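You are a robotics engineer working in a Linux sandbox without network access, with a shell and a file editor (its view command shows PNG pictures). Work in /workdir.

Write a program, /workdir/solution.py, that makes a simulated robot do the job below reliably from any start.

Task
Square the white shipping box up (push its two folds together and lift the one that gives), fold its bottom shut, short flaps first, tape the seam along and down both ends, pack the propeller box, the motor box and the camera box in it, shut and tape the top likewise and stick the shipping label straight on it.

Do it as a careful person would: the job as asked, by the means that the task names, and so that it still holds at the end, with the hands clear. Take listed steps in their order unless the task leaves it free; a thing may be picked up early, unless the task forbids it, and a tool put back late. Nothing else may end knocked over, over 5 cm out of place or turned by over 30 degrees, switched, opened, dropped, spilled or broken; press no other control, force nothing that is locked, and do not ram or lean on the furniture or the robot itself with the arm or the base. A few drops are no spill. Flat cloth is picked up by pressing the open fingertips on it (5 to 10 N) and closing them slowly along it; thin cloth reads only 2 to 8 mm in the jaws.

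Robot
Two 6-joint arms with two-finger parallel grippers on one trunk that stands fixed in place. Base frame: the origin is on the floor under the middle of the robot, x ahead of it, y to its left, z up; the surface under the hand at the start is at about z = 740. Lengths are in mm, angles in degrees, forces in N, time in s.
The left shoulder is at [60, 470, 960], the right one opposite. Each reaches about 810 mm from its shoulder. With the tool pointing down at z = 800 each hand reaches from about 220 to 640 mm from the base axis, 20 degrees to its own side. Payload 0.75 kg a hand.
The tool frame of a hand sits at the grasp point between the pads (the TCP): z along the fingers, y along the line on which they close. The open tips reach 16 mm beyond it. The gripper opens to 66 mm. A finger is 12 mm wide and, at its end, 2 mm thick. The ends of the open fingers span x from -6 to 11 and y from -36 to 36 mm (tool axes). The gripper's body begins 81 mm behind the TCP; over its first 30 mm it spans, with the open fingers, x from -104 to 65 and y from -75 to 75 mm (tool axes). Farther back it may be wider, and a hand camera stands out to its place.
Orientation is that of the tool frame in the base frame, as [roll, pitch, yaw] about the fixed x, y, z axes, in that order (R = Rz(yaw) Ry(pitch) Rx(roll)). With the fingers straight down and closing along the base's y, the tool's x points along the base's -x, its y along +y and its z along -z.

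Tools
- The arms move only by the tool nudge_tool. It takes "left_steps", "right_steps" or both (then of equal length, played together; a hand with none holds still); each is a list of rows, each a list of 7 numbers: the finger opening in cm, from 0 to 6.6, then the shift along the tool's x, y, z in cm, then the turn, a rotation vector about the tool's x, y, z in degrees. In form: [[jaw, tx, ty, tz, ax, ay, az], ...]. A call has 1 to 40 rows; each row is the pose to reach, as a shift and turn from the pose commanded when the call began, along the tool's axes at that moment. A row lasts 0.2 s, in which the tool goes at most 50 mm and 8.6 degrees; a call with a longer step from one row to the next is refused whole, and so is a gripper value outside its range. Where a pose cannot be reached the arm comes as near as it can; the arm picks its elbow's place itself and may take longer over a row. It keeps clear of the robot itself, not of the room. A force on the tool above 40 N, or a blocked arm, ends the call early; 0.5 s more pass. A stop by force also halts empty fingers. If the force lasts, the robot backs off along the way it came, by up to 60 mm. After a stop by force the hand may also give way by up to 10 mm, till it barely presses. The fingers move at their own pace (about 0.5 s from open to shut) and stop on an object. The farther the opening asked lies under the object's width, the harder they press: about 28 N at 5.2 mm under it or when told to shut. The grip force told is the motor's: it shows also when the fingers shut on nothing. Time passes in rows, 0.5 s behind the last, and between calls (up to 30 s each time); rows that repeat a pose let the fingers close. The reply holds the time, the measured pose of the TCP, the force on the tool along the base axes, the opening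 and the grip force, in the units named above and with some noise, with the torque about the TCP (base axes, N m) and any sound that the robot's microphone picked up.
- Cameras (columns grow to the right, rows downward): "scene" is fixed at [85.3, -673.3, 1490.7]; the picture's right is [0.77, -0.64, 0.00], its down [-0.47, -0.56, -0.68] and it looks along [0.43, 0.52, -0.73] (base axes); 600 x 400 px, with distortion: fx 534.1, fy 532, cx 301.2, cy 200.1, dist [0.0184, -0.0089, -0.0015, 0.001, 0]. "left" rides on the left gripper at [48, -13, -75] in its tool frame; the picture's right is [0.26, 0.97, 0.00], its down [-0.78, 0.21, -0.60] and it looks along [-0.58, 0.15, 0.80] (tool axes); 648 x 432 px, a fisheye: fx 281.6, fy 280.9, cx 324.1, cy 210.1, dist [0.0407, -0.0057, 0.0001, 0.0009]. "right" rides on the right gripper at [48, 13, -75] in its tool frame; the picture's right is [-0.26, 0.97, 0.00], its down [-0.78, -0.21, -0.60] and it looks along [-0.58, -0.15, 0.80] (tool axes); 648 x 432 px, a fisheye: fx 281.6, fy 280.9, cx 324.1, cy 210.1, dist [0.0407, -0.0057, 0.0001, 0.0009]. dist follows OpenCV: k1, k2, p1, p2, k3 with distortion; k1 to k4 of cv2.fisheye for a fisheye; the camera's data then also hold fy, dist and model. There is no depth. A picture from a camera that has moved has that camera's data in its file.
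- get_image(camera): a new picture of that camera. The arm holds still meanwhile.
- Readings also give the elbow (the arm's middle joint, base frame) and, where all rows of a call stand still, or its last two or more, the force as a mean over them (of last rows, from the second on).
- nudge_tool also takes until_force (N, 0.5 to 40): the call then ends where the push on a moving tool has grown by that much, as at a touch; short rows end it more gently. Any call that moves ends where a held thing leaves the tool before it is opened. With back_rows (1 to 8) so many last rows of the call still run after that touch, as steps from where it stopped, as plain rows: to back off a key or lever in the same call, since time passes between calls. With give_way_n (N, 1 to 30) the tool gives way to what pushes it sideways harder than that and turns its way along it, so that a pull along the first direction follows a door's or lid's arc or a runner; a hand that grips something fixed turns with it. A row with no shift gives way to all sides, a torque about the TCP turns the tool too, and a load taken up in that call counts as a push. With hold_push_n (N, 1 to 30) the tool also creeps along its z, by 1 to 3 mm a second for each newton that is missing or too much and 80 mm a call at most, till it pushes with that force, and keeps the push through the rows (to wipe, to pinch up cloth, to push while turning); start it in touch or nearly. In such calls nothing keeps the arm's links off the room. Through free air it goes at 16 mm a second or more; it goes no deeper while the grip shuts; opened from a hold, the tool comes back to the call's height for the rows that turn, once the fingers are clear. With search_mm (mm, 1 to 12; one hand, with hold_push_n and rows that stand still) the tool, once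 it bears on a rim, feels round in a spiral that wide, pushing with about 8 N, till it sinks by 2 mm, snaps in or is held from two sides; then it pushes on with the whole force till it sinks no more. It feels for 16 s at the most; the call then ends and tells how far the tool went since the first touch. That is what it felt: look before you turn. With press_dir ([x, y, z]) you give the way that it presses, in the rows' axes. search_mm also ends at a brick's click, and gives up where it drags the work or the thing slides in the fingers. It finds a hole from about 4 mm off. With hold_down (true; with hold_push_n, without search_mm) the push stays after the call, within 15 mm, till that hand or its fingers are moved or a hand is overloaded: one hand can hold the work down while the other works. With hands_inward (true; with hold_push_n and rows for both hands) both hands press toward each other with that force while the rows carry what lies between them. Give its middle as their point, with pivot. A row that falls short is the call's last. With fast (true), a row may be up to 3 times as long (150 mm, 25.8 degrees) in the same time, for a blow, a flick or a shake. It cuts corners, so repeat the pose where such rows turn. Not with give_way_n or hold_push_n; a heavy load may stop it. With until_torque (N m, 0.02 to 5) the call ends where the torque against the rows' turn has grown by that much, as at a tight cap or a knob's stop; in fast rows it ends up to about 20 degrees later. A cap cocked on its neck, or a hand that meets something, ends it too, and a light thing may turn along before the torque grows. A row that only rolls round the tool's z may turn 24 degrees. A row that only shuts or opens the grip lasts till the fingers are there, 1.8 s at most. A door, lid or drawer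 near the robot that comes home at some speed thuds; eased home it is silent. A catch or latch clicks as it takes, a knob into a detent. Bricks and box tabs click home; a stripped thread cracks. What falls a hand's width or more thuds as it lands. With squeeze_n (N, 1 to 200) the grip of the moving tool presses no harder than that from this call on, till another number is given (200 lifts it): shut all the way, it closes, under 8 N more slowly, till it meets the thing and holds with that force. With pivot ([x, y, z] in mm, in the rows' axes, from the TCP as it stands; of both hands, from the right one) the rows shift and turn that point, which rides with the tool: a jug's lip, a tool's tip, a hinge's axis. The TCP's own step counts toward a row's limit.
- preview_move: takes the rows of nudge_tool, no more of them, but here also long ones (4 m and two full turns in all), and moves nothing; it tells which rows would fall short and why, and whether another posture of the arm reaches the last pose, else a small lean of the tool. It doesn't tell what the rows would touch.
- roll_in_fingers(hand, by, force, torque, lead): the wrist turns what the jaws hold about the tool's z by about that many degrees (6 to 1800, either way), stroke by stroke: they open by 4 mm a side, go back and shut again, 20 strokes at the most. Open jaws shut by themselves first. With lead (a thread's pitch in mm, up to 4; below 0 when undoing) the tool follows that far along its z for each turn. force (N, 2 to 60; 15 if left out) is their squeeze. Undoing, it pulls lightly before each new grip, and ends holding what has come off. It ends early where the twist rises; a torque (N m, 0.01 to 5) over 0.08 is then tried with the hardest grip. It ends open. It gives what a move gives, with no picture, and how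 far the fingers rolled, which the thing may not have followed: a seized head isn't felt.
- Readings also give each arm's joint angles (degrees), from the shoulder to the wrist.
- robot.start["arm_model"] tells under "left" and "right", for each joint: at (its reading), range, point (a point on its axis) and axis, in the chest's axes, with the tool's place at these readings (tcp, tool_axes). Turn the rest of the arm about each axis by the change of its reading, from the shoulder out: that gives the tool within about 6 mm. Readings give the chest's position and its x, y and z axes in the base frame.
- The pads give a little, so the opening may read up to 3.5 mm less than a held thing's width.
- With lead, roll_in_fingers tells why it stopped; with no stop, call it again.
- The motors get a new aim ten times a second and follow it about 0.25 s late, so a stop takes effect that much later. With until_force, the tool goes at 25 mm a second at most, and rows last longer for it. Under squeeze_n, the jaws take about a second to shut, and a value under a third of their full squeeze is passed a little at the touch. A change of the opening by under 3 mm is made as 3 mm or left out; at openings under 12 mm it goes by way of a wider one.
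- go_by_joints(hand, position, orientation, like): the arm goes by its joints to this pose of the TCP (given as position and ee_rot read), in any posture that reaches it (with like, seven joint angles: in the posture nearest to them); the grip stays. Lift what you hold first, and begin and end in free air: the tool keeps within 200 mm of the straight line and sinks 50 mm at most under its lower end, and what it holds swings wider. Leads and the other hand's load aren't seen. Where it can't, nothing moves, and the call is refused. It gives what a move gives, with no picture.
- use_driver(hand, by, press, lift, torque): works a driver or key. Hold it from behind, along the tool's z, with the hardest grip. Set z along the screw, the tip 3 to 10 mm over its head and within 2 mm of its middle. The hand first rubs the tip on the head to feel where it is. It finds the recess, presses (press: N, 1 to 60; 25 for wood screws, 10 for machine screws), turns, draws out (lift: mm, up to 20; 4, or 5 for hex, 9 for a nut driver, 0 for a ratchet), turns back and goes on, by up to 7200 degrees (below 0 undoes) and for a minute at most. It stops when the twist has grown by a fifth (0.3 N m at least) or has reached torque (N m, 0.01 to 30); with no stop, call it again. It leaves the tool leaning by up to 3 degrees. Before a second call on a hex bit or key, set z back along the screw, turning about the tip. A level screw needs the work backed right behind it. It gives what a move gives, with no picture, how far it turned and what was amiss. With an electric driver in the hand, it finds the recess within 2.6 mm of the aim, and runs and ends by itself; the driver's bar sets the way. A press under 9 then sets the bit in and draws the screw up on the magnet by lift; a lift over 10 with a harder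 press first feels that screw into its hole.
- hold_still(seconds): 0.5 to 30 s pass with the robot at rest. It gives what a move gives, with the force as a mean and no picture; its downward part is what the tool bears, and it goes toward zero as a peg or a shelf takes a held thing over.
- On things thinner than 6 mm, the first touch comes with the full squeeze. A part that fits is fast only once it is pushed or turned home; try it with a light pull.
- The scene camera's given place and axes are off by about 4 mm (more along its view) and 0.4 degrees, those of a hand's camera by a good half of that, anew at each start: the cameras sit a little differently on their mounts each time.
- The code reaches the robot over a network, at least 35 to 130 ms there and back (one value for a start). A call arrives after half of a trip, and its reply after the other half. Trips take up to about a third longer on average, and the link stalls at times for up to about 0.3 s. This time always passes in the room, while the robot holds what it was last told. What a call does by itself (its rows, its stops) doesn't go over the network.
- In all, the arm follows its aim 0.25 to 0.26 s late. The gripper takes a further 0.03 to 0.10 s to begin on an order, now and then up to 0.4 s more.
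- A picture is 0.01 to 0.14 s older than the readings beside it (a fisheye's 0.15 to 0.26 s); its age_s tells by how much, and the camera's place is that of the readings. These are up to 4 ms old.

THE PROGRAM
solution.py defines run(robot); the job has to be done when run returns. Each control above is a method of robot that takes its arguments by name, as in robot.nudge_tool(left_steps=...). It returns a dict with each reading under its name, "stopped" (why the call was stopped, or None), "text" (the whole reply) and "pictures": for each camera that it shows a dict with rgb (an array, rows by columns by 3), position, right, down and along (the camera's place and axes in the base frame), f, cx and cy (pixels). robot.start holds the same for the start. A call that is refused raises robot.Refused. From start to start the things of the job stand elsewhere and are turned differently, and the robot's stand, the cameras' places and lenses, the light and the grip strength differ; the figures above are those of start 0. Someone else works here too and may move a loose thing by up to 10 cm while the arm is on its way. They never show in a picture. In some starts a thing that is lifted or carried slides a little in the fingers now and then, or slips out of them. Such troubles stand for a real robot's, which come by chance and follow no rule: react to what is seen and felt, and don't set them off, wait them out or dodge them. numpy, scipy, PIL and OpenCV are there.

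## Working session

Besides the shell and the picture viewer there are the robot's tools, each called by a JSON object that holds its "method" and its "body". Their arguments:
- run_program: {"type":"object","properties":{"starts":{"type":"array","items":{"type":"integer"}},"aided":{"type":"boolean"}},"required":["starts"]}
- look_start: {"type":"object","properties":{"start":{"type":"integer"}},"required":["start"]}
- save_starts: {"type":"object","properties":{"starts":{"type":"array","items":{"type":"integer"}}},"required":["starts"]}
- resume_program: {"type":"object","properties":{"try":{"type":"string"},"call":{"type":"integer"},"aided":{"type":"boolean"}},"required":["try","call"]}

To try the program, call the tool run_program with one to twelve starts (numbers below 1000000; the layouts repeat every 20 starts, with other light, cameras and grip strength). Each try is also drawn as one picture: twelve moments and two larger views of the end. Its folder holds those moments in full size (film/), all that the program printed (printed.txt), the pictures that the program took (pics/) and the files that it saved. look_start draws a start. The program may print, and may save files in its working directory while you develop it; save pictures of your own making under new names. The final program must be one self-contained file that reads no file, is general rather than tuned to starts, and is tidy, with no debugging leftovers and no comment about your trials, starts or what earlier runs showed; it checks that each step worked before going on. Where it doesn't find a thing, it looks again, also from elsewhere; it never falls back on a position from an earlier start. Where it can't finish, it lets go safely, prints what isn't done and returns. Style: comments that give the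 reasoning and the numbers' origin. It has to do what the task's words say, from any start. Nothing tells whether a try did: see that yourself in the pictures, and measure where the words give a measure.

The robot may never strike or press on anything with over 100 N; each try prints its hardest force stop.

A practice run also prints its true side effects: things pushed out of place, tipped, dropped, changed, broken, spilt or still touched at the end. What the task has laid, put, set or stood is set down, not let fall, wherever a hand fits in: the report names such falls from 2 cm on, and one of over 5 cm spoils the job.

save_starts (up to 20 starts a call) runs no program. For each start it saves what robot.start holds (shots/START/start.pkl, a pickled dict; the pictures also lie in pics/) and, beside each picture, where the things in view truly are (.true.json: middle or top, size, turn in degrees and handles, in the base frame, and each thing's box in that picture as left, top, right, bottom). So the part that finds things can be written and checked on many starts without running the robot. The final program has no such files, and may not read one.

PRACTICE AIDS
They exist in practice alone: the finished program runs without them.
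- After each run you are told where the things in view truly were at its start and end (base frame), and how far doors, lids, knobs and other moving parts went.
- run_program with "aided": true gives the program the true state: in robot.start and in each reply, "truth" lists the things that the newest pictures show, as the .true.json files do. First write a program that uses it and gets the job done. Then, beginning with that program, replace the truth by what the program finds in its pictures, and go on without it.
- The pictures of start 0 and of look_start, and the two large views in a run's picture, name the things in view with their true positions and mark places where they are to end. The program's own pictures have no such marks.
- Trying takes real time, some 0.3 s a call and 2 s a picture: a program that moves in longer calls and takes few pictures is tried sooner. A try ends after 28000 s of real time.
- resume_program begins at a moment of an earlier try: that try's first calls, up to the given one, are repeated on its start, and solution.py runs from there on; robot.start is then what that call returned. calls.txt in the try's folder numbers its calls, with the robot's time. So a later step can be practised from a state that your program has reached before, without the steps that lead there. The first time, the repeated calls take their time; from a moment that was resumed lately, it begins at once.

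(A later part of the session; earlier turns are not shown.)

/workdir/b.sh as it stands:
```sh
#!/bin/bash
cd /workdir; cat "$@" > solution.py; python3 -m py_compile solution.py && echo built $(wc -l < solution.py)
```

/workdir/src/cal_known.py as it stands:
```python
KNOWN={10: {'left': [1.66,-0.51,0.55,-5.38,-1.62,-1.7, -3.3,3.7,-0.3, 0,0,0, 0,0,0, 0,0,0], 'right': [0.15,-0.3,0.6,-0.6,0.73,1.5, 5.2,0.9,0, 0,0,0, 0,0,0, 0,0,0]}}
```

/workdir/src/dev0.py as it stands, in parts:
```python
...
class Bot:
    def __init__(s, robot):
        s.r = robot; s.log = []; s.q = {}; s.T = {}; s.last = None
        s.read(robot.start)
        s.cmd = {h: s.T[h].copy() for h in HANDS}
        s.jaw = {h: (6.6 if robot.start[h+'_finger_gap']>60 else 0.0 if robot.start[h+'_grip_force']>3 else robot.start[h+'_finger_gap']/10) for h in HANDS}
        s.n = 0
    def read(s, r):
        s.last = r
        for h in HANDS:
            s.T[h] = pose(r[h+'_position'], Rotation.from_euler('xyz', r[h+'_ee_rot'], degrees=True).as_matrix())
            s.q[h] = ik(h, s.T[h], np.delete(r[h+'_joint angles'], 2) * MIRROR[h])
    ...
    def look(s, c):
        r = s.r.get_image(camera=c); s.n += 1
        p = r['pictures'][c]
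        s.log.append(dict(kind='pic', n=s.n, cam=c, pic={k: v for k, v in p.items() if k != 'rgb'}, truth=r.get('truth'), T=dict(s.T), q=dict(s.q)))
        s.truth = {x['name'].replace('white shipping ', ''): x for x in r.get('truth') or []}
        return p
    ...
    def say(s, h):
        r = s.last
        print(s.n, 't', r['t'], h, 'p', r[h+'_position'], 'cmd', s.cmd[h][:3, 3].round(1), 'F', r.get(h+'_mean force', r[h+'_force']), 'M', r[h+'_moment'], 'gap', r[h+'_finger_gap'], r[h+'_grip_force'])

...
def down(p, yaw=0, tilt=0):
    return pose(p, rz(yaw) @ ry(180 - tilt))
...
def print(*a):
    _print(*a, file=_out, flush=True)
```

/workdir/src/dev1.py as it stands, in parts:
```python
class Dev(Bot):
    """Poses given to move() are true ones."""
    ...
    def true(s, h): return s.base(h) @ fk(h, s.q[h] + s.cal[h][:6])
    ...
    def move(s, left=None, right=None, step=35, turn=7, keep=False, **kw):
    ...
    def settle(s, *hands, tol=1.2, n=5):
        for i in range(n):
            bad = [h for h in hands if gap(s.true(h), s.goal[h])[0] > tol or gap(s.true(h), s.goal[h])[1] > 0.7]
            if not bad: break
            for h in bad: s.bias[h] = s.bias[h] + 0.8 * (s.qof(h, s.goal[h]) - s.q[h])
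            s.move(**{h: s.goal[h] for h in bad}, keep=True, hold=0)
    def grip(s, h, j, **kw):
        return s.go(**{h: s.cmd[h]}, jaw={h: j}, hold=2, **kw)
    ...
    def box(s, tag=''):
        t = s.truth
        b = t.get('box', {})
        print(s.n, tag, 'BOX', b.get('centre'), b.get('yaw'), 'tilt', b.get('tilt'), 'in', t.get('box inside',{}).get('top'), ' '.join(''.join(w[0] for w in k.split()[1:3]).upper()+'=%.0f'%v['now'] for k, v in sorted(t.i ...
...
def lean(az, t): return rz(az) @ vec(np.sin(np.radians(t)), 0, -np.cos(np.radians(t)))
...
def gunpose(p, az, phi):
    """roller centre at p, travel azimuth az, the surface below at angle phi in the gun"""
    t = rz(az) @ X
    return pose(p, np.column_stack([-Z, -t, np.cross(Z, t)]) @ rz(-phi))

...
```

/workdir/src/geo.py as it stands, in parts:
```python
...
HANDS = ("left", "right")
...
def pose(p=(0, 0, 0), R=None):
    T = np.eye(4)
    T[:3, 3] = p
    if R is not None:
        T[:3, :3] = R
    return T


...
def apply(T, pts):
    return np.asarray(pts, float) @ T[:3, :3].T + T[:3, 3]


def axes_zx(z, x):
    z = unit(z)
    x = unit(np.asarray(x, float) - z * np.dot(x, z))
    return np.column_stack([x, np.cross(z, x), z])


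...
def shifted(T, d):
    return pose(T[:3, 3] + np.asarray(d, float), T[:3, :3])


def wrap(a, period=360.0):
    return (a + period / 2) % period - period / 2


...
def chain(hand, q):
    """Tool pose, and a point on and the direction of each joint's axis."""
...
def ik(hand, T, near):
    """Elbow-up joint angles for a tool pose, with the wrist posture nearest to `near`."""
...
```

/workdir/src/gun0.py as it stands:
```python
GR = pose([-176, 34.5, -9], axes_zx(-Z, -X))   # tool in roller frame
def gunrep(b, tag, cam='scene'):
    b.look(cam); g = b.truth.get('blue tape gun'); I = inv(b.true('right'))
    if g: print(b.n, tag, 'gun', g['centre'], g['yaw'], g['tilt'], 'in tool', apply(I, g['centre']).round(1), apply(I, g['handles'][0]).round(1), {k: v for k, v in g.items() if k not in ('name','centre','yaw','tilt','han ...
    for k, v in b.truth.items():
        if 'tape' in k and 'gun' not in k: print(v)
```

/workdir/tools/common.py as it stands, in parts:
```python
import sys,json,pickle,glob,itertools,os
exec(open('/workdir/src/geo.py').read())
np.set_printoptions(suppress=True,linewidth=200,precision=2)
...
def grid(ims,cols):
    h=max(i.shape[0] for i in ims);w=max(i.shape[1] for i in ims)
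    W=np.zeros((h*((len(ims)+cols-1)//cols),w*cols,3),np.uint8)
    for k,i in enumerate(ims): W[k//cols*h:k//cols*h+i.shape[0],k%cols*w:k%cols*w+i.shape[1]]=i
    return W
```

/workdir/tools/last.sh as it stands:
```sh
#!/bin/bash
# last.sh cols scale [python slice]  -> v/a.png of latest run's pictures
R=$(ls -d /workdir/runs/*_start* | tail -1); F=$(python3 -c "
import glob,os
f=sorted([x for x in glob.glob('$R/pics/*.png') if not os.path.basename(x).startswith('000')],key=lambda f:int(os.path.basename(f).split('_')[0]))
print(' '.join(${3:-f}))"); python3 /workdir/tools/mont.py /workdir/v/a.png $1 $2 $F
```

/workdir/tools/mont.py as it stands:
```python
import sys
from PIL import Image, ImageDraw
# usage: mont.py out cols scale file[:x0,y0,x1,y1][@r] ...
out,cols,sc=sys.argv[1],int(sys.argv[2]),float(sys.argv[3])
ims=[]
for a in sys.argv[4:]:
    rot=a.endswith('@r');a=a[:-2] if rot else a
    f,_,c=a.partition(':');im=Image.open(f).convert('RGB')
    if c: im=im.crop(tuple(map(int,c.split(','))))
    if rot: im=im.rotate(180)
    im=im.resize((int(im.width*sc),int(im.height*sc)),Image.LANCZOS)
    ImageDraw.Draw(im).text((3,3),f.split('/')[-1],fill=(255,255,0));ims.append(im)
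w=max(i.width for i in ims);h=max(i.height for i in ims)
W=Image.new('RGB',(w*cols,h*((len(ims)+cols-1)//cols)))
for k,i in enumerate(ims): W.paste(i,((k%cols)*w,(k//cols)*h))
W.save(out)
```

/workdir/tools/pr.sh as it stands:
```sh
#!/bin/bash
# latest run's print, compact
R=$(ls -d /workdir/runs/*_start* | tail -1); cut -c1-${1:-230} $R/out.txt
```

{"method": "resume_program", "body": {"try": "015_start10", "call": 24, "aided": true}}

```text
start 10: the program ran to its end; ended at 87 s after 29 calls; force stops 1, the hardest at 55 N; side effects: parcel left is still touched; parcel gun is still touched; picture: runs/016_start10/film.png
truly, at the start (base frame, mm): white shipping box middle [383.0, -180.0, 742.0], turned -90.0 degrees; propeller box middle [393.0, 55.0, 755.0], turned -88.0 degrees; white shipping box inside top [338.0, -180.0, 818.0], turned -90.0 degrees; motor box middle [300.0, 5.0, 760.0], turned -86.0 degrees; camera box middle [284.0, 125.0, 757.0], turned -41.0 degrees; shipping label middle [515.0, 85.0, 815.0], turned -90.0 degrees; white shipping box back wall middle [383.0, -330.0, 751.0], turned to 178.0 degrees (shut 90.0, open 0.0); white shipping box back bottom flap middle [294.0, -330.0, 751.0], turned to 0.0 degrees (shut 90.0, open 0.0); white shipping box back top flap middle [472.0, -330.0, 751.0], turned to 0.0 degrees (shut 90.0, open 0.0); white shipping box left wall middle [383.0, -145.0, 748.0], turned to 2.0 degrees (shut 90.0, open 0.0); white shipping box front bottom flap middle [294.0, -180.0, 742.0], turned to 0.0 degrees (shut 90.0, open 0.0); white shipping box front top flap middle [472.0, -180.0, 742.0], turned to 0.0 degrees (shut 90.0, open 0.0); white shipping box left bottom flap middle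 [298.0, -145.0, 748.0], turned to 0.0 degrees (shut 90.0, open 0.0); white shipping box left top flap middle [468.0, -145.0, 748.0], turned to 0.0 degrees (shut 90.0, open 0.0); blue tape gun middle [419.0, -566.0, 769.0], turned 10.0 degrees; label feeder middle [541.0, 85.0, 777.0], turned -90.0 degrees
truly, at the end (base frame, mm): white shipping box middle [385.0, -183.0, 742.0], turned -90.0 degrees; propeller box middle [393.0, 55.0, 755.0], turned -88.0 degrees; white shipping box inside top [340.0, -183.0, 818.0], turned -90.0 degrees; motor box middle [300.0, 5.0, 760.0], turned -86.0 degrees; camera box middle [284.0, 125.0, 757.0], turned -41.0 degrees; shipping label middle [515.0, 85.0, 815.0], turned -90.0 degrees; blue tape gun middle [274.0, -232.0, 862.0], turned -5.0 degrees; white shipping box left wall middle [385.0, -148.0, 748.0], turned to 2.0 degrees (shut 90.0, open 0.0); white shipping box left top flap middle [470.0, -148.0, 748.0], turned to 0.2 degrees (shut 90.0, open 0.0); white shipping box left bottom flap middle [300.0, -147.0, 748.0], turned to 0.0 degrees (shut 90.0, open 0.0); white shipping box front top flap middle [473.0, -183.0, 742.0], turned to 0.1 degrees (shut 90.0, open 0.0); white shipping box front bottom flap middle [296.0, -183.0, 742.0], turned to 0.2 degrees (shut 90.0, open 0.0); white shipping box back bottom flap middle [295.0, -332.0, 751.0], turned to 0.0 degrees (shut 90.0, open 0.0); white shipping box back wall middle [384.0, -333.0, 751.0], turned to 178.0 degrees (shut 90.0, open 0.0); label feeder middle [541.0, 85.0, 777.0], turned -90.0 degrees; white shipping box back top flap middle [473.0, -333.0, 751.0], turned to 0.4 degrees (shut 90.0, open 0.0)
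truly, parts that move: white shipping box back wall turns from 90 (shut) to 0 (open) degrees: 178 at the start, 178 to 178 on the way, 178 at the end; white shipping box back bottom flap turns from 90 (shut) to 0 (open) degrees: 0 at the start, 0 to 0 on the way, 0 at the end; white shipping box back top flap turns from 90 (shut) to 0 (open) degrees: 0 at the start, 0 to 0.5 on the way, 0.4 at the end; white shipping box left wall turns from 90 (shut) to 0 (open) degrees: 2 at the start, 2 to 2 on the way, 2 at the end; white shipping box front bottom flap turns from 90 (shut) to 0 (open) degrees: 0 at the start, 0 to 0.2 on the way, 0.2 at the end; white shipping box front top flap turns from 90 (shut) to 0 (open) degrees: 0 at the start, 0 to 0.1 on the way, 0.1 at the end; white shipping box left bottom flap turns from 90 (shut) to 0 (open) degrees: 0 at the start, 0 to 0 on the way, 0 at the end; white shipping box left top flap turns from 90 (shut) to 0 (open) degrees: 0 at the start, 0 to 0.3 on the way, 0.2 at the end
```

```bash
cd /workdir && tools/pr.sh 200; tools/last.sh 4 1.2 "[x+':160,230,480,432@r' for x in f[-8:]]"
```

```text
4  t 42.9 right p [ 422.8 -221.4  936.8] err [ 1.  -0.4 15.2] [ 0.3 -2.1 -0.5] F [-9.23, -1.58, 3.85] M [-0.26, 0.06, -0.06] gap 21.6 31.7
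5  t 45.7 right p [ 390.4 -221.3  932.9] err [ 8.6 -0.3 11.2] [ 0.8 -4.5 -0.9] F [9.8, 0.0, -1.5] M [-0.27, -0.52, -0.02] gap 21.6 32.2
6 go gun [428.0, -231.0, 910.0] -1.0 90 in tool [-40.1  18.2  -9.5] [53.1  0.9 -8.5] {}
[]
8 up gun [415.0, -231.0, 934.0] -2.0 89 in tool [-41.   17.8  -9.2] [52.8  2.  -8.5] {}
11  t 53.9 right p [ 387.7 -219.7  930.7] err [ 5.8  1.3 16. ] [ 1.8 -5.1 -0.4] F [-7.8, -1.45, 15.81] M [-0.23, -0.7, -0.1] gap 21.6 32.0
12  t 56.7 right p [ 353.6 -220.8  921.1] err [11.7  0.2  6.4] [ 1.2 -5.6 -0.6] F [10.0, 0.2, 1.3] M [-0.06, -1.08, 0.16] gap 23.4 32.3
13 go gun [396.0, -230.0, 903.0] -1.0 90 in tool [-39.3  24.1  -9.2] [51.3 -4.4 -7.7] {}
[]
15 up gun [379.0, -231.0, 922.0] -1.0 90 in tool [-43.9  18.1  -9.3] [50.6  1.3 -8.4] {}
18  t 65.9 right p [ 516.9 -221.8  917.6] err [ 4.2 -0.8  9. ] [ 1.   2.4 -0.5] F [-9.18, -0.31, 8.71] M [-0.17, 0.89, -0.17] gap 22.3 31.8
19  t 68.7 right p [ 480.7 -222.9  903.4] err [ 8.  -1.9 -5.2] [ 0.9  4.1 -0.7] F [11.7, 1.2, -3.0] M [-0.21, 1.01, -0.12] gap 23.4 31.8
20 go gun [467.0, -233.0, 855.0] 179.0 89 in tool [-49.6   7.4 -11. ] [45.3  6.5 -9.2] {}
[]
22 up gun [467.0, -231.0, 876.0] 174.0 92 in tool [-50.   15.6  -7.9] [ 44.3   1.4 -11.6] {}
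call 23 STOP stopped in row 9 (right hand): the force on the tool passed its limit at 55 N (the readings are from after the []
25  t 82.8 right p [ 265.6 -220.4  861. ] err [10.6  0.6  0.3] [-0.3 -2.9 -0.7] F [5.85, 0.51, 1.7] M [-0.31, -0.48, 0.11] gap 22.0 31.9
26  t 85.6 right p [ 227.5 -220.2  860.4] err [12.5  0.8 -0.2] [-0.2 -3.1 -0.9] F [7.3, 0.0, 2.6] M [-0.29, -0.44, 0.08] gap 22.0 31.8
27 go gun [275.0, -232.0, 862.0] -5.0 89 in tool [-43.6  19.2 -11.1] [50.4  0.8 -5.6] {}
[]
call 28 STOP  ["right hand out of reach, approached as far as the arm can: row 1 (row 1: the arm would meet the robot's body; short by 5.0 mm and 0.0 degrees)"]
29 up gun [274.0, -232.0, 862.0] -5.0 89 in tool [-43.   18.9 -11.1] [50.1  0.9 -5.6] {}
29  BOX [385.0, -183.0, 742.0] -90.0 tilt 0 in [340.0, -183.0, 818.0] BB=0 BT=0 BW=178 FB=0 FT=0 LB=0 LT=0 LW=2
['box', 'propeller box', 'box inside', 'motor box', 'camera box', 'shipping label', 'blue tape gun', 'box left wall', 'box left top flap', 'box left bottom flap', 'box front top flap', 'box front bott
```

View /workdir/v/a.png

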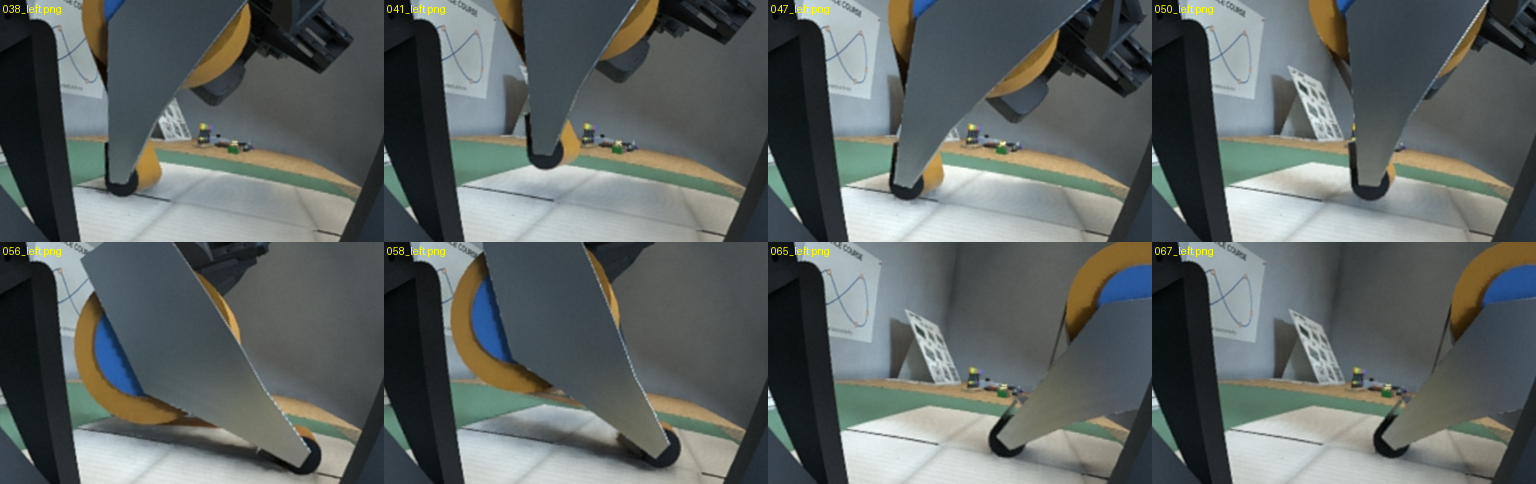

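```bash
cd /workdir && cat > src/e7.py <<'E'
def run(robot):
    b = Dev(robot, KNOWN[10]); b.jaw = {'left': 6.6, 'right': 0}
    b.move(left=[shifted(b.true('left'), [0,0,30]), shifted(b.true('left'), [0,60,40])])
    G = lambda x, z, phi: gunpose([x,-147,z], 180, phi) @ GR
    for phi, x, dz in ((-30, 420, 751), (0, 400, 751)):
        b.move(right=G(x, 790, phi)); b.settle('right')
        b.move(right=G(x, dz, phi), step=4, keep=True, hold=5); b.say('right')
        b.move(right=G(x-90, dz, phi), step=4, keep=True); b.say('right'); gunrep(b,'go','left')
        b.move(right=G(x-90, 790, phi), step=6, keep=True); gunrep(b,'up','left')
    b.box(); print(b.last['text'])
E
./b.sh src/geo.py src/dev0.py src/cal_known.py src/dev1.py src/gun0.py src/e7.py
```

```text
built 347
```

{"method": "resume_program", "body": {"try": "015_start10", "call": 24, "aided": true}}

```text
start 10: the program ran to its end; ended at 71 s after 22 calls; force stops 0; side effects: parcel gun is still touched; picture: runs/017_start10/film.png
truly, at the start (base frame, mm): white shipping box middle [383.0, -180.0, 742.0], turned -90.0 degrees; propeller box middle [393.0, 55.0, 755.0], turned -88.0 degrees; white shipping box inside top [338.0, -180.0, 818.0], turned -90.0 degrees; motor box middle [300.0, 5.0, 760.0], turned -86.0 degrees; camera box middle [284.0, 125.0, 757.0], turned -41.0 degrees; shipping label middle [515.0, 85.0, 815.0], turned -90.0 degrees; white shipping box back wall middle [383.0, -330.0, 751.0], turned to 178.0 degrees (shut 90.0, open 0.0); white shipping box back bottom flap middle [294.0, -330.0, 751.0], turned to 0.0 degrees (shut 90.0, open 0.0); white shipping box back top flap middle [472.0, -330.0, 751.0], turned to 0.0 degrees (shut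 90.0, open 0.0); white shipping box left wall middle [383.0, -145.0, 748.0], turned to 2.0 degrees (shut 90.0, open 0.0); white shipping box front bottom flap middle [294.0, -180.0, 742.0], turned to 0.0 degrees (shut 90.0, open 0.0); white shipping box front top flap middle [472.0, -180.0, 742.0], turned to 0.0 degrees (shut 90.0, open 0.0); white shipping box left bottom flap middle [298.0, -145.0, 748.0], turned to 0.0 degrees (shut 90.0, open 0.0); white shipping box left top flap middle [468.0, -145.0, 748.0], turned to 0.0 degrees (shut 90.0, open 0.0); blue tape gun middle [419.0, -566.0, 769.0], turned 10.0 degrees; label feeder middle [541.0, 85.0, 777.0], turned -90.0 degrees
truly, at the end (base frame, mm): white shipping box middle [382.0, -173.0, 742.0], turned -88.0 degrees; propeller box middle [391.0, 63.0, 755.0], turned -87.0 degrees; white shipping box inside top [337.0, -174.0, 818.0], turned -88.0 degrees; motor box middle [300.0, 5.0, 760.0], turned -86.0 degrees; camera box middle [284.0, 125.0, 757.0], turned -41.0 degrees; shipping label middle [515.0, 85.0, 815.0], turned -90.0 degrees; blue tape gun middle [364.0, -148.0, 915.0], turned -119.0 degrees; white shipping box left wall middle [381.0, -138.0, 748.0], turned to 2.0 degrees (shut 90.0, open 0.0); white shipping box left top flap middle [465.0, -135.0, 748.0], turned to 0.0 degrees (shut 90.0, open 0.0); white shipping box left bottom flap middle [296.0, -140.0, 748.0], turned to 0.4 degrees (shut 90.0, open 0.0); white shipping box front top flap middle [470.0, -170.0, 742.0], turned to 0.0 degrees (shut 90.0, open 0.0); label feeder middle [541.0, 85.0, 777.0], turned -90.0 degrees; white shipping box front bottom flap middle [293.0, -175.0, 742.0], turned to 0.0 degrees (shut 90.0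, open 0.0); white shipping box back wall middle [386.0, -322.0, 751.0], turned to 178.0 degrees (shut 90.0, open 0.0); white shipping box back bottom flap middle [297.0, -325.0, 751.0], turned to 0.0 degrees (shut 90.0, open 0.0); white shipping box back top flap middle [475.0, -320.0, 751.0], turned to 0.0 degrees (shut 90.0, open 0.0)
truly, parts that move: white shipping box back wall turns from 90 (shut) to 0 (open) degrees: 178 at the start, 178 to 178 on the way, 178 at the end; white shipping box back bottom flap turns from 90 (shut) to 0 (open) degrees: 0 at the start, 0 to 0 on the way, 0 at the end; white shipping box back top flap turns from 90 (shut) to 0 (open) degrees: 0 at the start, 0 to 0 on the way, 0 at the end; white shipping box left wall turns from 90 (shut) to 0 (open) degrees: 2 at the start, 2 to 2 on the way, 2 at the end; white shipping box front bottom flap turns from 90 (shut) to 0 (open) degrees: 0 at the start, 0 to 0.1 on the way, 0 at the end; white shipping box front top flap turns from 90 (shut) to 0 (open) degrees: 0 at the start, 0 to 0 on the way, 0 at the end; white shipping box left bottom flap turns from 90 (shut) to 0 (open) degrees: 0 at the start, 0 to 0.4 on the way, 0.4 at the end; white shipping box left top flap turns from 90 (shut) to 0 (open) degrees: 0 at the start, 0 to 0 on the way, 0 at the end
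```

```bash
cd /workdir && tools/pr.sh 200 | head -9; tools/last.sh 2 1 "[x+':0,100,648,432@r' for x in f[-4:]]"
```

```text
8  t 47.1 right p [ 363.4 -137.7  936.7] err [ 1.5  0.3 16. ] [ 1.  -1.4 -0. ] F [-8.17, -3.34, 2.52] M [-0.21, 0.2, 0.03] gap 21.6 31.6
9  t 52.5 right p [ 281.6 -135.   932.5] err [ 9.7  3.  11.8] [ 1.8 -4.1 -0.7] F [8.7, 3.4, -4.8] M [-0.33, -0.49, 0.06] gap 21.6 31.9
10 go gun [319.0, -144.0, 908.0] 1.0 91 in tool [-41.   17.5  -9.3] [53.1  1.5 -7.9] {}
12 up gun [313.0, -146.0, 936.0] 0.0 90 in tool [-41.   17.8  -8.9] [52.5  1.2 -8.4] {}
18  t 63.5 right p [ 439.1 -135.9  942.6] err [ 4.6  2.1 15.6] [ 1.6  0.4 -0.3] F [-7.32, -2.07, 11.09] M [-0.33, 0.59, -0.1] gap 21.6 32.5
19  t 69.0 right p [ 358.  -134.   941.9] err [13.5  4.  14.9] [ 2.6 -0.2 -0.9] F [9.6, 3.5, 10.6] M [-0.47, 0.55, 0.02] gap 21.6 32.1
20 go gun [374.0, -145.0, 902.0] -136.0 88 in tool [-39.4  16.  -12.5] [54.3  2.2 -4.5] {}
22 up gun [364.0, -148.0, 915.0] -119.0 86 in tool [-40.2  16.3 -12.2] [53.6  1.3 -5.4] {}
22  BOX [382.0, -173.0, 742.0] -88.0 tilt 0 in [337.0, -174.0, 818.0] BB=0 BT=0 BW=178 FB=0 FT=0 LB=0 LT=0 LW=2
```

View /workdir/v/a.png

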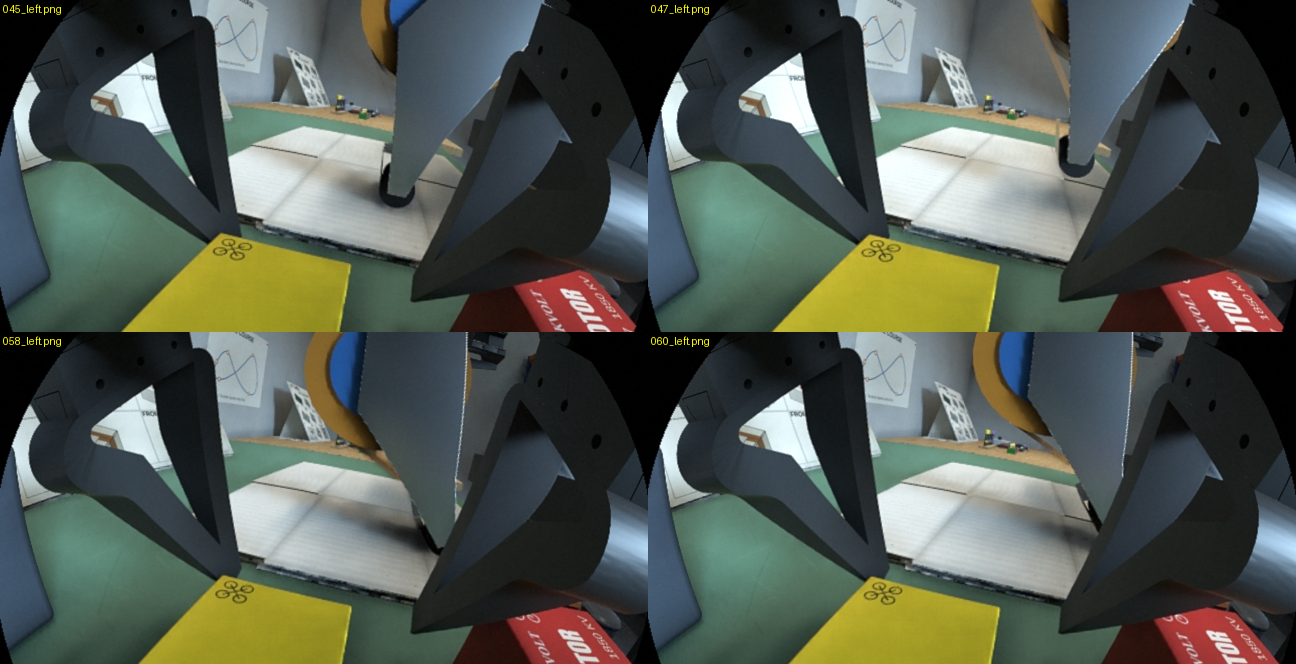

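```bash
cd /workdir
cat >> src/dev1.py <<'E'
def tipx(p, z, x, xo=3.5, yo=0):
    R = axes_zx(z, x); return pose(np.asarray(p, float) - R @ [xo, yo, 16], R)
def pickplace(b, h, x, to, yaw2):
    yaw = wrap(x['yaw'], 180 if x['name'] != 'motor box' else 90)
    if yaw < -80 and h == 'left': yaw += 180
    P = down(np.array(x['centre'])+[0,0,4], yaw); Q = down([*to, P[2,3]], yaw2)
    b.move(**{h: [shifted(P,[0,0,130]), shifted(P,[0,0,50])]}, jaw={h: 6.6}); b.settle(h); b.move(**{h: P}, step=10, keep=True); b.grip(h, 0); b.say(h)
    b.move(**{h: [shifted(P,[0,0,90]), shifted(Q,[0,0,90]), shifted(Q,[0,0,15])]}, step=25); b.settle(h); b.move(**{h: Q}, step=5, keep=True); b.grip(h, 6.6); b.move(**{h: shifted(Q,[0,0,120])}, keep=True)
def ang(b): 
    t = b.truth; return next((t[k]['now'] for k in ('box left wall', 'box right wall') if k in t), None)
E
cat > src/e8.py <<'E'
def run(robot):
    b = Dev(robot, KNOWN[10]); tr = {x['name']: x for x in robot.start['truth']}
    b.move(right=down([383,-460,900]))
    pickplace(b, 'left', tr['propeller box'], (400, 290), 0)
    pickplace(b, 'left', tr['motor box'], (270, 290), 0)
    pickplace(b, 'left', tr['camera box'], (270, 200), 0)
    print('parked', b.n)
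    yl = 0; yr = -440
    L = lambda y, z, t: shifted(tipx([383, y, 0], lean(-90, t), Y, -2), [0,0,z+11*np.sin(np.radians(t))])
    Rr = lambda y, z, t: shifted(tipx([383, y, 0], lean(90, t), -Y, -2), [0,0,z+11*np.sin(np.radians(t))])
    b.move(right=[Rr(-455, 860, 18), Rr(-455, 750, 18)], step=25); b.settle('right'); b.move(right=[Rr(-455, 742, 18), Rr(-373, 742, 18), Rr(-385, 760, 18)], step=8, keep=True)
    b.move(left=[L(8, 860, 25), L(8, 760, 25)])
    for tl, tr_, dz in [(l, r, d) for r, d in ((25,0), (32,0), (40,0), (48,0), (32,4)) for l in (20, 26, 32)]:
        b.look('scene'); t = b.truth; yl = t['box inside']['top'][1]+110; yr = yl-370
        b.move(left=L(4, 750, tl), right=Rr(yr-8, 750, tr_), step=10); b.settle('left', 'right')
        b.move(left=L(4, 738, tl), right=Rr(yr-8, 738 if not dz else 740+dz, tr_), step=4, keep=True)
        if dz: b.settle('right')
        zl = apply(b.true('left'), [9,0,16])[2]; zr = apply(b.true('right'), [9,0,16])[2]
        b.move(left=L(-3, 738, tl), right=Rr(-370+18, 739+dz, tr_), step=3, keep=True)
        zr2 = apply(b.true('right'), [9,0,16])[2]
        b.move(right=Rr(-370+18, 765, tr_), step=4, keep=True); F = b.last['right_force']; zr3 = apply(b.true('right'), [9,0,16])[2]
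        b.look('scene'); print(b.n, tl, tr_, dz, 'z', round(zl,1), round(zr,1), round(zr2,1), round(zr3,1), 'F', F, 'ang', ang(b), 'in', b.truth['box inside']['top'])
        b.move(right=[Rr(-370+10, 742, tr_), Rr(-385, 742, tr_)], step=4, keep=True)
E
./b.sh src/geo.py src/dev0.py src/cal_known.py src/dev1.py src/e8.py
```

```text
built 364
```

{"method": "run_program", "body": {"starts": [10], "aided": true}}

```text
start 10: the program ran to its end; ended at 300 s after 227 calls; force stops 1, the hardest at 40 N; side effects: none; picture: runs/018_start10/film.png
truly, at the start (base frame, mm): white shipping box middle [383.0, -180.0, 742.0], turned -90.0 degrees; propeller box middle [393.0, 55.0, 755.0], turned -88.0 degrees; white shipping box inside top [338.0, -180.0, 818.0], turned -90.0 degrees; motor box middle [300.0, 5.0, 760.0], turned -86.0 degrees; camera box middle [284.0, 125.0, 757.0], turned -41.0 degrees; shipping label middle [515.0, 85.0, 815.0], turned -90.0 degrees; white shipping box back wall middle [383.0, -330.0, 751.0], turned to 178.0 degrees (shut 90.0, open 0.0); white shipping box back bottom flap middle [294.0, -330.0, 751.0], turned to 0.0 degrees (shut 90.0, open 0.0); white shipping box back top flap middle [472.0, -330.0, 751.0], turned to 0.0 degrees (shut 90.0, open 0.0); white shipping box left wall middle [383.0, -145.0, 748.0], turned to 2.0 degrees (shut 90.0, open 0.0); white shipping box front bottom flap middle [294.0, -180.0, 742.0], turned to 0.0 degrees (shut 90.0, open 0.0); white shipping box front top flap middle [472.0, -180.0, 742.0], turned to 0.0 degrees (shut 90.0, open 0.0); white shipping box left bottom flap middle [298.0, -145.0, 748.0], turned to 0.0 degrees (shut 90.0, open 0.0); white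 shipping box left top flap middle [468.0, -145.0, 748.0], turned to 0.0 degrees (shut 90.0, open 0.0); blue tape gun middle [419.0, -566.0, 769.0], turned 10.0 degrees; label feeder middle [541.0, 85.0, 777.0], turned -90.0 degrees
truly, at the end (base frame, mm): white shipping box middle [376.0, -69.0, 742.0], turned -97.0 degrees; propeller box middle [400.0, 290.0, 755.0], turned 180.0 degrees; white shipping box inside top [332.0, -64.0, 818.0], turned -97.0 degrees; motor box middle [270.0, 290.0, 760.0], turned -91.0 degrees; camera box middle [270.0, 198.0, 757.0], turned 0.0 degrees; shipping label middle [515.0, 85.0, 815.0], turned -90.0 degrees; white shipping box left wall middle [380.0, -34.0, 748.0], turned to 2.0 degrees (shut 90.0, open 0.0); white shipping box left top flap middle [465.0, -44.0, 748.0], turned to -0.3 degrees (shut 90.0, open 0.0); white shipping box left bottom flap middle [296.0, -24.0, 748.0], turned to 0.0 degrees (shut 90.0, open 0.0); white shipping box front bottom flap middle [288.0, -59.0, 742.0], turned to 0.1 degrees (shut 90.0, open 0.0); white shipping box right top flap middle [438.0, -263.0, 744.0], turned to -0.0 degrees (shut 90.0, open 0.0); white shipping box right wall middle [354.0, -253.0, 744.0], turned to 2.0 degrees (shut 90.0, open 0.0); label feeder middle [541.0, 85.0, 777.0], turned -90.0 degrees; blue tape gun middle [419.0, -566.0, 769.0], turned 10.0 degrees; white shipping box back wall middle [358.0, -218.0, 751.0], turned to 178.0 degrees (shut 90.0, open 0.0); white shipping box back top flap middle [447.0, -229.0, 751.0], turned to 0.0 degrees (shut 90.0, open 0.0)
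truly, parts that move: white shipping box back wall turns from 90 (shut) to 0 (open) degrees: 178 at the start, 172.2 to 178 on the way, 178 at the end; white shipping box back bottom flap turns from 90 (shut) to 0 (open) degrees: 0 at the start, 0 to 0 on the way, 0 at the end; white shipping box back top flap turns from 90 (shut) to 0 (open) degrees: 0 at the start, 0 to 0 on the way, 0 at the end; white shipping box left wall turns from 90 (shut) to 0 (open) degrees: 2 at the start, 2 to 7.8 on the way, 2 at the end; white shipping box front bottom flap turns from 90 (shut) to 0 (open) degrees: 0 at the start, 0 to 0.1 on the way, 0.1 at the end; white shipping box front top flap turns from 90 (shut) to 0 (open) degrees: 0 at the start, 0 to 0 on the way, 0 at the end; white shipping box left bottom flap turns from 90 (shut) to 0 (open) degrees: 0 at the start, 0 to 0 on the way, 0 at the end; white shipping box left top flap turns from 90 (shut) to 0 (open) degrees: 0 at the start, -0.3 to 0 on the way, -0.3 at the end
```

```bash
cd /workdir && tools/pr.sh 170
```

```text
6  t 10.9 left p [392.2  55.7 758.4] err [-0.8  0.7 -0.6] [0.3 0.3 0.1] F [-4.95, 6.95, 3.47] M [-0.32, -0.2, 0.04] gap 41.8 31.8
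17  t 30.0 left p [299.6   5.9 760.9] err [-0.4  0.9 -3.1] [0.2 0.1 0.2] F [-3.02, 6.53, 4.09] M [-0.25, -0.12, 0.06] gap 50.0 31.9
31  t 50.4 left p [284.7 126.2 761.1] err [0.7 1.2 0.1] [ 0.  -0.  -0.3] F [0.56, -0.77, 5.18] M [-0.25, 0.03, -0.01] gap 46.8 32.3
parked 40
call 54 STOP stopped in row 12 (right hand): the force on the tool passed its limit at 40 N (the readings are from after th []
56 20 25 0 z 740.0 739.6 740.0 756.7 F [2.7, -14.8, -7.4] ang 7.8 in [342.0, -107.0, 818.0]
66 26 25 0 z 751.3 748.3 748.1 764.6 F [5.4, 0.0, -7.9] ang 2.0 in [343.0, -94.0, 818.0]
78 32 25 0 z 750.8 743.7 743.3 760.3 F [1.3, 1.1, -7.3] ang 2.0 in [341.0, -86.0, 818.0]
87 20 32 0 z 747.0 739.9 739.7 754.2 F [7.4, -0.2, -8.9] ang 2.0 in [349.0, -94.0, 818.0]
99 26 32 0 z 749.2 748.7 748.5 764.6 F [5.0, -0.6, -8.5] ang 2.0 in [345.0, -86.0, 818.0]
111 32 32 0 z 751.1 746.8 746.7 763.1 F [7.5, -0.8, -7.9] ang 2.0 in [345.0, -79.0, 818.0]
120 20 40 0 z 747.6 739.9 739.8 756.6 F [6.6, 0.8, -8.1] ang 2.0 in [349.0, -88.0, 818.0]
132 26 40 0 z 751.0 747.0 747.1 763.8 F [7.4, -0.5, -8.4] ang 2.0 in [344.0, -79.0, 818.0]
144 32 40 0 z 749.3 740.7 740.3 757.6 F [7.7, -0.6, -9.1] ang 2.0 in [341.0, -75.0, 818.0]
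156 20 48 0 z 747.9 739.9 739.9 757.7 F [7.9, 0.8, -9.1] ang 2.0 in [344.0, -82.0, 818.0]
168 26 48 0 z 749.5 747.6 747.1 763.4 F [9.4, -0.4, -9.2] ang 2.0 in [340.0, -75.0, 818.0]
180 32 48 0 z 751.1 747.8 746.8 763.9 F [8.4, -0.2, -8.9] ang 2.0 in [337.0, -70.0, 818.0]
194 20 32 4 z 747.7 742.7 742.9 755.2 F [8.2, -0.3, -7.4] ang 2.0 in [341.0, -80.0, 818.0]
211 26 32 4 z 751.9 743.6 742.4 754.3 F [3.9, 1.0, -7.6] ang 2.0 in [337.0, -70.0, 818.0]
226 32 32 4 z 750.9 743.8 743.3 755.2 F [5.4, 0.8, -7.4] ang 2.0 in [332.0, -64.0, 818.0]
```

```bash
cd /workdir && cat > src/e8.py <<'E'
def run(robot):
    b = Dev(robot, KNOWN[10])
    L = lambda y, z, t: shifted(tipx([383, y, 0], lean(-90, t), Y, -2), [0,0,z+11*np.sin(np.radians(t))])
    Rr = lambda y, z, t: shifted(tipx([383, y, 0], lean(90, t), -Y, -2), [0,0,z+11*np.sin(np.radians(t))])
    b.move(right=[Rr(-455, 860, 18), Rr(-455, 750, 18)], step=25); b.settle('right'); b.move(right=[Rr(-455, 742, 18), Rr(-373, 742, 18), Rr(-385, 760, 18)], step=8, keep=True)
    b.move(left=[L(18, 860, 25), L(18, 760, 25)])
    for tl, tr_, dz in [(l, r, d) for r, d in ((18,0), (25,0), (32,0), (40,0), (48,0), (32,4)) for l in (14, 20, 26, 34)]:
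        b.look('scene'); t = b.truth; yl = t['box inside']['top'][1]+110; yr = yl-370
        a, c = max(yl, 0)+14, min(yr, -370)-14
        b.move(left=[L(a, 755, tl), L(a, 746, tl)], right=[Rr(c, 755, tr_), Rr(c, 746, tr_)], step=10); b.settle('left', 'right', tol=2, n=2)
        b.move(left=L(a, 739, tl), right=Rr(c, 739 if not dz else 740+dz, tr_), step=4, keep=True)
        if dz: b.settle('right')
        b.move(left=L(-12, 739, tl), right=Rr(-370+12, 739+dz, tr_), step=4, keep=True)
        zl = apply(b.true('left'), [9,0,16])[2]; zr = apply(b.true('right'), [9,0,16])[2]; d = apply(b.true('left'), [-2,0,16])[1] - apply(b.true('right'), [-2,0,16])[1]
        b.move(right=Rr(-370+12, 765, tr_), step=4, keep=True); F = b.last['right_force']; zr3 = apply(b.true('right'), [9,0,16])[2]
        b.look('scene'); print(b.n, tl, tr_, dz, 'z', round(zl,1), round(zr,1), round(zr3,1), 'd', round(d,1), 'F', F, 'ang', ang(b), 'in', b.truth['box inside']['top'], b.truth['box inside']['yaw'])
        b.move(left=[L(-4, 740, tl), L(14, 742, tl)], right=[Rr(-370+4, 742, tr_), Rr(-385, 742, tr_)], step=4, keep=True)
E
./b.sh src/geo.py src/dev0.py src/cal_known.py src/dev1.py src/e8.py
```

```text
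built 358
```

{"method": "resume_program", "body": {"try": "018_start10", "call": 40, "aided": true}}

```text
start 10: the program ran to its end; ended at 717 s after 257 calls; force stops 0; side effects: none; picture: runs/019_start10/film.png
truly, at the start (base frame, mm): white shipping box middle [383.0, -180.0, 742.0], turned -90.0 degrees; propeller box middle [393.0, 55.0, 755.0], turned -88.0 degrees; white shipping box inside top [338.0, -180.0, 818.0], turned -90.0 degrees; motor box middle [300.0, 5.0, 760.0], turned -86.0 degrees; camera box middle [284.0, 125.0, 757.0], turned -41.0 degrees; shipping label middle [515.0, 85.0, 815.0], turned -90.0 degrees; white shipping box back wall middle [383.0, -330.0, 751.0], turned to 178.0 degrees (shut 90.0, open 0.0); white shipping box back bottom flap middle [294.0, -330.0, 751.0], turned to 0.0 degrees (shut 90.0, open 0.0); white shipping box back top flap middle [472.0, -330.0, 751.0], turned to 0.0 degrees (shut 90.0, open 0.0); white shipping box left wall middle [383.0, -145.0, 748.0], turned to 2.0 degrees (shut 90.0, open 0.0); white shipping box front bottom flap middle [294.0, -180.0, 742.0], turned to 0.0 degrees (shut 90.0, open 0.0); white shipping box front top flap middle [472.0, -180.0, 742.0], turned to 0.0 degrees (shut 90.0, open 0.0); white shipping box left bottom flap middle [298.0, -145.0, 748.0], turned to 0.0 degrees (shut 90.0, open 0.0); white shipping box left top flap middle [468.0, -145.0, 748.0], turned to 0.0 degrees (shut 90.0, open 0.0); blue tape gun middle [419.0, -566.0, 769.0], turned 10.0 degrees; label feeder middle [541.0, 85.0, 777.0], turned -90.0 degrees
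truly, at the end (base frame, mm): white shipping box middle [-352.0, -430.0, 2.0], turned 0.0 degrees; propeller box middle [400.0, 290.0, 755.0], turned 180.0 degrees; white shipping box inside top [-352.0, -474.0, 79.0], turned 0.0 degrees; motor box middle [270.0, 290.0, 760.0], turned -91.0 degrees; camera box middle [269.0, 216.0, 757.0], turned 18.0 degrees; shipping label middle [515.0, 85.0, 815.0], turned -90.0 degrees; label feeder middle [541.0, 85.0, 777.0], turned -90.0 degrees; leaflet middle [774.0, -245.0, 873.0], turned -90.0 degrees; green clip-in battery middle [380.0, 447.0, 754.0], turned -90.0 degrees
truly, parts that move: white shipping box back wall turns from 90 (shut) to 0 (open) degrees: 178 at the start, 178 to 178 on the way, 178 at the end; white shipping box back bottom flap turns from 90 (shut) to 0 (open) degrees: 0 at the start, 0 to 0 on the way, 0 at the end; white shipping box back top flap turns from 90 (shut) to 0 (open) degrees: 0 at the start, -0.1 to 0 on the way, -0 at the end; white shipping box left wall turns from 90 (shut) to 0 (open) degrees: 2 at the start, 2 to 2 on the way, 2 at the end; white shipping box front bottom flap turns from 90 (shut) to 0 (open) degrees: 0 at the start, 0 to 0.1 on the way, 0.1 at the end; white shipping box front top flap turns from 90 (shut) to 0 (open) degrees: 0 at the start, 0 to 0.9 on the way, 0.6 at the end; white shipping box left bottom flap turns from 90 (shut) to 0 (open) degrees: 0 at the start, 0 to 0.4 on the way, 0.2 at the end; white shipping box left top flap turns from 90 (shut) to 0 (open) degrees: 0 at the start, -0.5 to 0 on the way, -0.4 at the end
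```

```bash
cd /workdir && tools/pr.sh 130
```

```text
16 14 18 0 z 740.0 739.6 752.1 d 371.9 F [0.3, -12.1, -7.7] ang 2.0 in [333.0, -109.0, 824.0] -91.0
23 20 18 0 z 758.3 740.9 756.3 d 344.6 F [1.1, -0.8, -8.6] ang 2.0 in [333.0, -98.0, 818.0] -91.0
32 26 18 0 z 755.0 742.5 755.9 d 346.9 F [0.4, 0.1, -8.1] ang 2.0 in [330.0, -79.0, 818.0] -91.0
41 34 18 0 z 748.6 740.9 754.7 d 350.4 F [-0.9, -2.6, -9.3] ang 2.0 in [315.0, -77.0, 822.0] -101.0
50 14 25 0 z 750.2 739.9 752.6 d 360.2 F [3.6, -0.2, -8.1] ang 2.0 in [300.0, -26.0, 818.0] -113.0
59 20 25 0 z 748.7 740.8 757.7 d 348.6 F [4.5, 0.6, -8.1] ang 2.0 in [281.0, -34.0, 818.0] -146.0
68 26 25 0 z 745.8 742.1 757.3 d 349.3 F [5.0, -0.7, -8.5] ang 2.0 in [265.0, -62.0, 818.0] -154.0
77 34 25 0 z 749.1 741.3 756.9 d 346.6 F [0.8, 1.4, -7.0] ang 2.0 in [262.0, -62.0, 818.0] -153.0
86 14 32 0 z 752.3 740.1 754.9 d 343.5 F [5.5, -1.8, -8.0] ang 2.0 in [273.0, -27.0, 818.0] -142.0
95 20 32 0 z 747.8 741.1 756.6 d 348.6 F [6.1, -0.2, -8.1] ang 2.0 in [258.0, -47.0, 818.0] -151.0
104 26 32 0 z 747.5 742.2 758.2 d 349.7 F [8.2, 1.1, -8.7] ang 2.0 in [258.0, -50.0, 818.0] -150.0
113 34 32 0 z 744.9 741.0 757.9 d 349.1 F [7.6, -0.4, -8.1] ang 2.0 in [255.0, -53.0, 818.0] -147.0
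call 116 STOP  ['heard: thud, thud']
122 14 40 0 z 750.2 739.6 757.0 d 344.5 F [9.1, -1.1, -8.2] ang None in [-352.0, -474.0, 79.0] 0.0
133 20 40 0 z 751.4 740.1 759.0 d 349.8 F [7.5, 0.5, -8.6] ang None in [-352.0, -474.0, 79.0] 0.0
144 26 40 0 z 747.0 739.7 761.0 d 352.5 F [8.8, -0.3, -8.1] ang None in [-352.0, -474.0, 79.0] 0.0
155 34 40 0 z 744.7 739.6 759.5 d 356.7 F [7.8, -0.3, -8.6] ang None in [-352.0, -474.0, 79.0] 0.0
166 14 48 0 z 740.5 739.8 755.7 d 359.3 F [9.0, -0.4, -9.9] ang None in [-352.0, -474.0, 79.0] 0.0
177 20 48 0 z 751.5 739.8 759.5 d 350.1 F [9.1, -1.3, -8.8] ang None in [-352.0, -474.0, 79.0] 0.0
188 26 48 0 z 747.2 739.6 759.1 d 349.7 F [9.6, -1.5, -9.0] ang None in [-352.0, -474.0, 79.0] 0.0
199 34 48 0 z 745.4 739.8 761.2 d 352.2 F [8.0, -0.7, -8.1] ang None in [-352.0, -474.0, 79.0] 0.0
215 14 32 4 z 740.0 748.3 769.5 d 349.6 F [9.8, -0.6, -7.5] ang None in [-352.0, -474.0, 79.0] 0.0
231 20 32 4 z 751.4 748.2 769.2 d 347.1 F [10.2, 0.8, -8.2] ang None in [-352.0, -474.0, 79.0] 0.0
242 26 32 4 z 749.2 740.3 759.3 d 350.3 F [8.0, 0.3, -7.3] ang None in [-352.0, -474.0, 79.0] 0.0
256 34 32 4 z 745.5 740.4 760.9 d 349.4 F [7.8, 0.1, -7.4] ang None in [-352.0, -474.0, 79.0] 0.0
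```

```bash
cd /workdir && cat > tools/fr1.py <<'E'
import sys,pickle,numpy as np
exec(open('/workdir/src/geo.py').read())
import matplotlib; matplotlib.use('Agg'); import matplotlib.pyplot as plt
log=pickle.load(open('/workdir/runs/009_start10/log.pkl','rb'))
fig,ax=plt.subplots(2,6,figsize=(18,7))
for i,h in enumerate(HANDS):
    D=[]
    for e in log:
        if e['kind']=='move' and h in e['hands'] and not e['r']['stopped']:
            q=e['q'][h]; qc=ik(h,e['cmd'][h],q); T,P,A=chain(h,q)
            com=[(1,(P[1]+P[2])/2,.8),(2,(P[2]+P[3])/2,.7),(4,apply(T,[0,0,-110]),.9)]
            tau=[sum(np.cross(c-P[j],[0,0,-9.81*m])@A[j] for k,c,m in com if (k>=j or k==4))/1000 for j in range(6)]
            D.append(np.r_[qc-q,q-e['q0'][h],tau,e['r'][h+'_finger_gap']])
    D=np.array(D)
    for j in range(6):
        m=np.abs(D[:,6+j])>2
        ax[i,j].scatter(D[m,12+j] if j else D[m,6],D[m,j],c=np.sign(D[m,6+j])+3*(np.abs(D[m,18]-22)<3),cmap='jet',s=12,vmin=-1,vmax=4); ax[i,j].grid(); ax[i,j].set_title(h+str(j))
plt.tight_layout(); plt.savefig('/workdir/v/a.png',dpi=80)
E
python3 tools/fr1.py; grep -n "def tour" -A16 src/e5.py | cut -c1-200
```

```text
12:def tour(b, h, name, extra, N, rng, sign=1):
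13-    k = 0; sg = 1 if h=='right' else -1
14-    while k < N:
15-        q = vec(sg*rng.uniform(-20,75), rng.uniform(-35,55), rng.uniform(30,150), rng.uniform(-120,120), sign*rng.uniform(20,105), rng.uniform(-160,160))
16-        q0 = b.q[h]
17-        if not all(free(h, q0+(q-q0)*t, extra) for t in np.linspace(0.1,1,10)) or abs(q-q0).max()>130 or fk(h,q)[2,2]>0.3: continue
18-        k += 1
19-        b.jmove(h, b.base(h) @ fk(h, q+b.cal[h][:6]), q, hold=2); b.look('scene'); b.log[-1]['held'] = (h, name)
20-def pick(b, h, x):
21-    yaw = wrap(x['yaw'], 180 if x['name']!='motor box' else 90)
22-    P = down(np.array(x['centre'])+[0,0,4], yaw)
23-    b.move(**{h: [shifted(P,[0,0,150]), shifted(P,[0,0,50])]}); b.settle(h); b.move(**{h: P}, step=10, keep=True); b.settle(h); b.grip(h, 0); b.say(h)
24-    b.move(**{h: shifted(P,[0,0,200])}, step=15)
25-def run(robot):
26-    b = Dev(robot, KNOWN[10]); rng = np.random.default_rng(0)
27-    tr = {x['name']: x for x in robot.start['truth']}
28-    b.move(right=down([350,-500,950]))Traceback (most recent call last):
  File "/workdir/tools/fr1.py", line 3, in <module>
    import matplotlib; matplotlib.use('Agg'); import matplotlib.pyplot as plt
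    ^^^^^^^^^^^^^^^^^
ModuleNotFoundError: No module named 'matplotlib'
```

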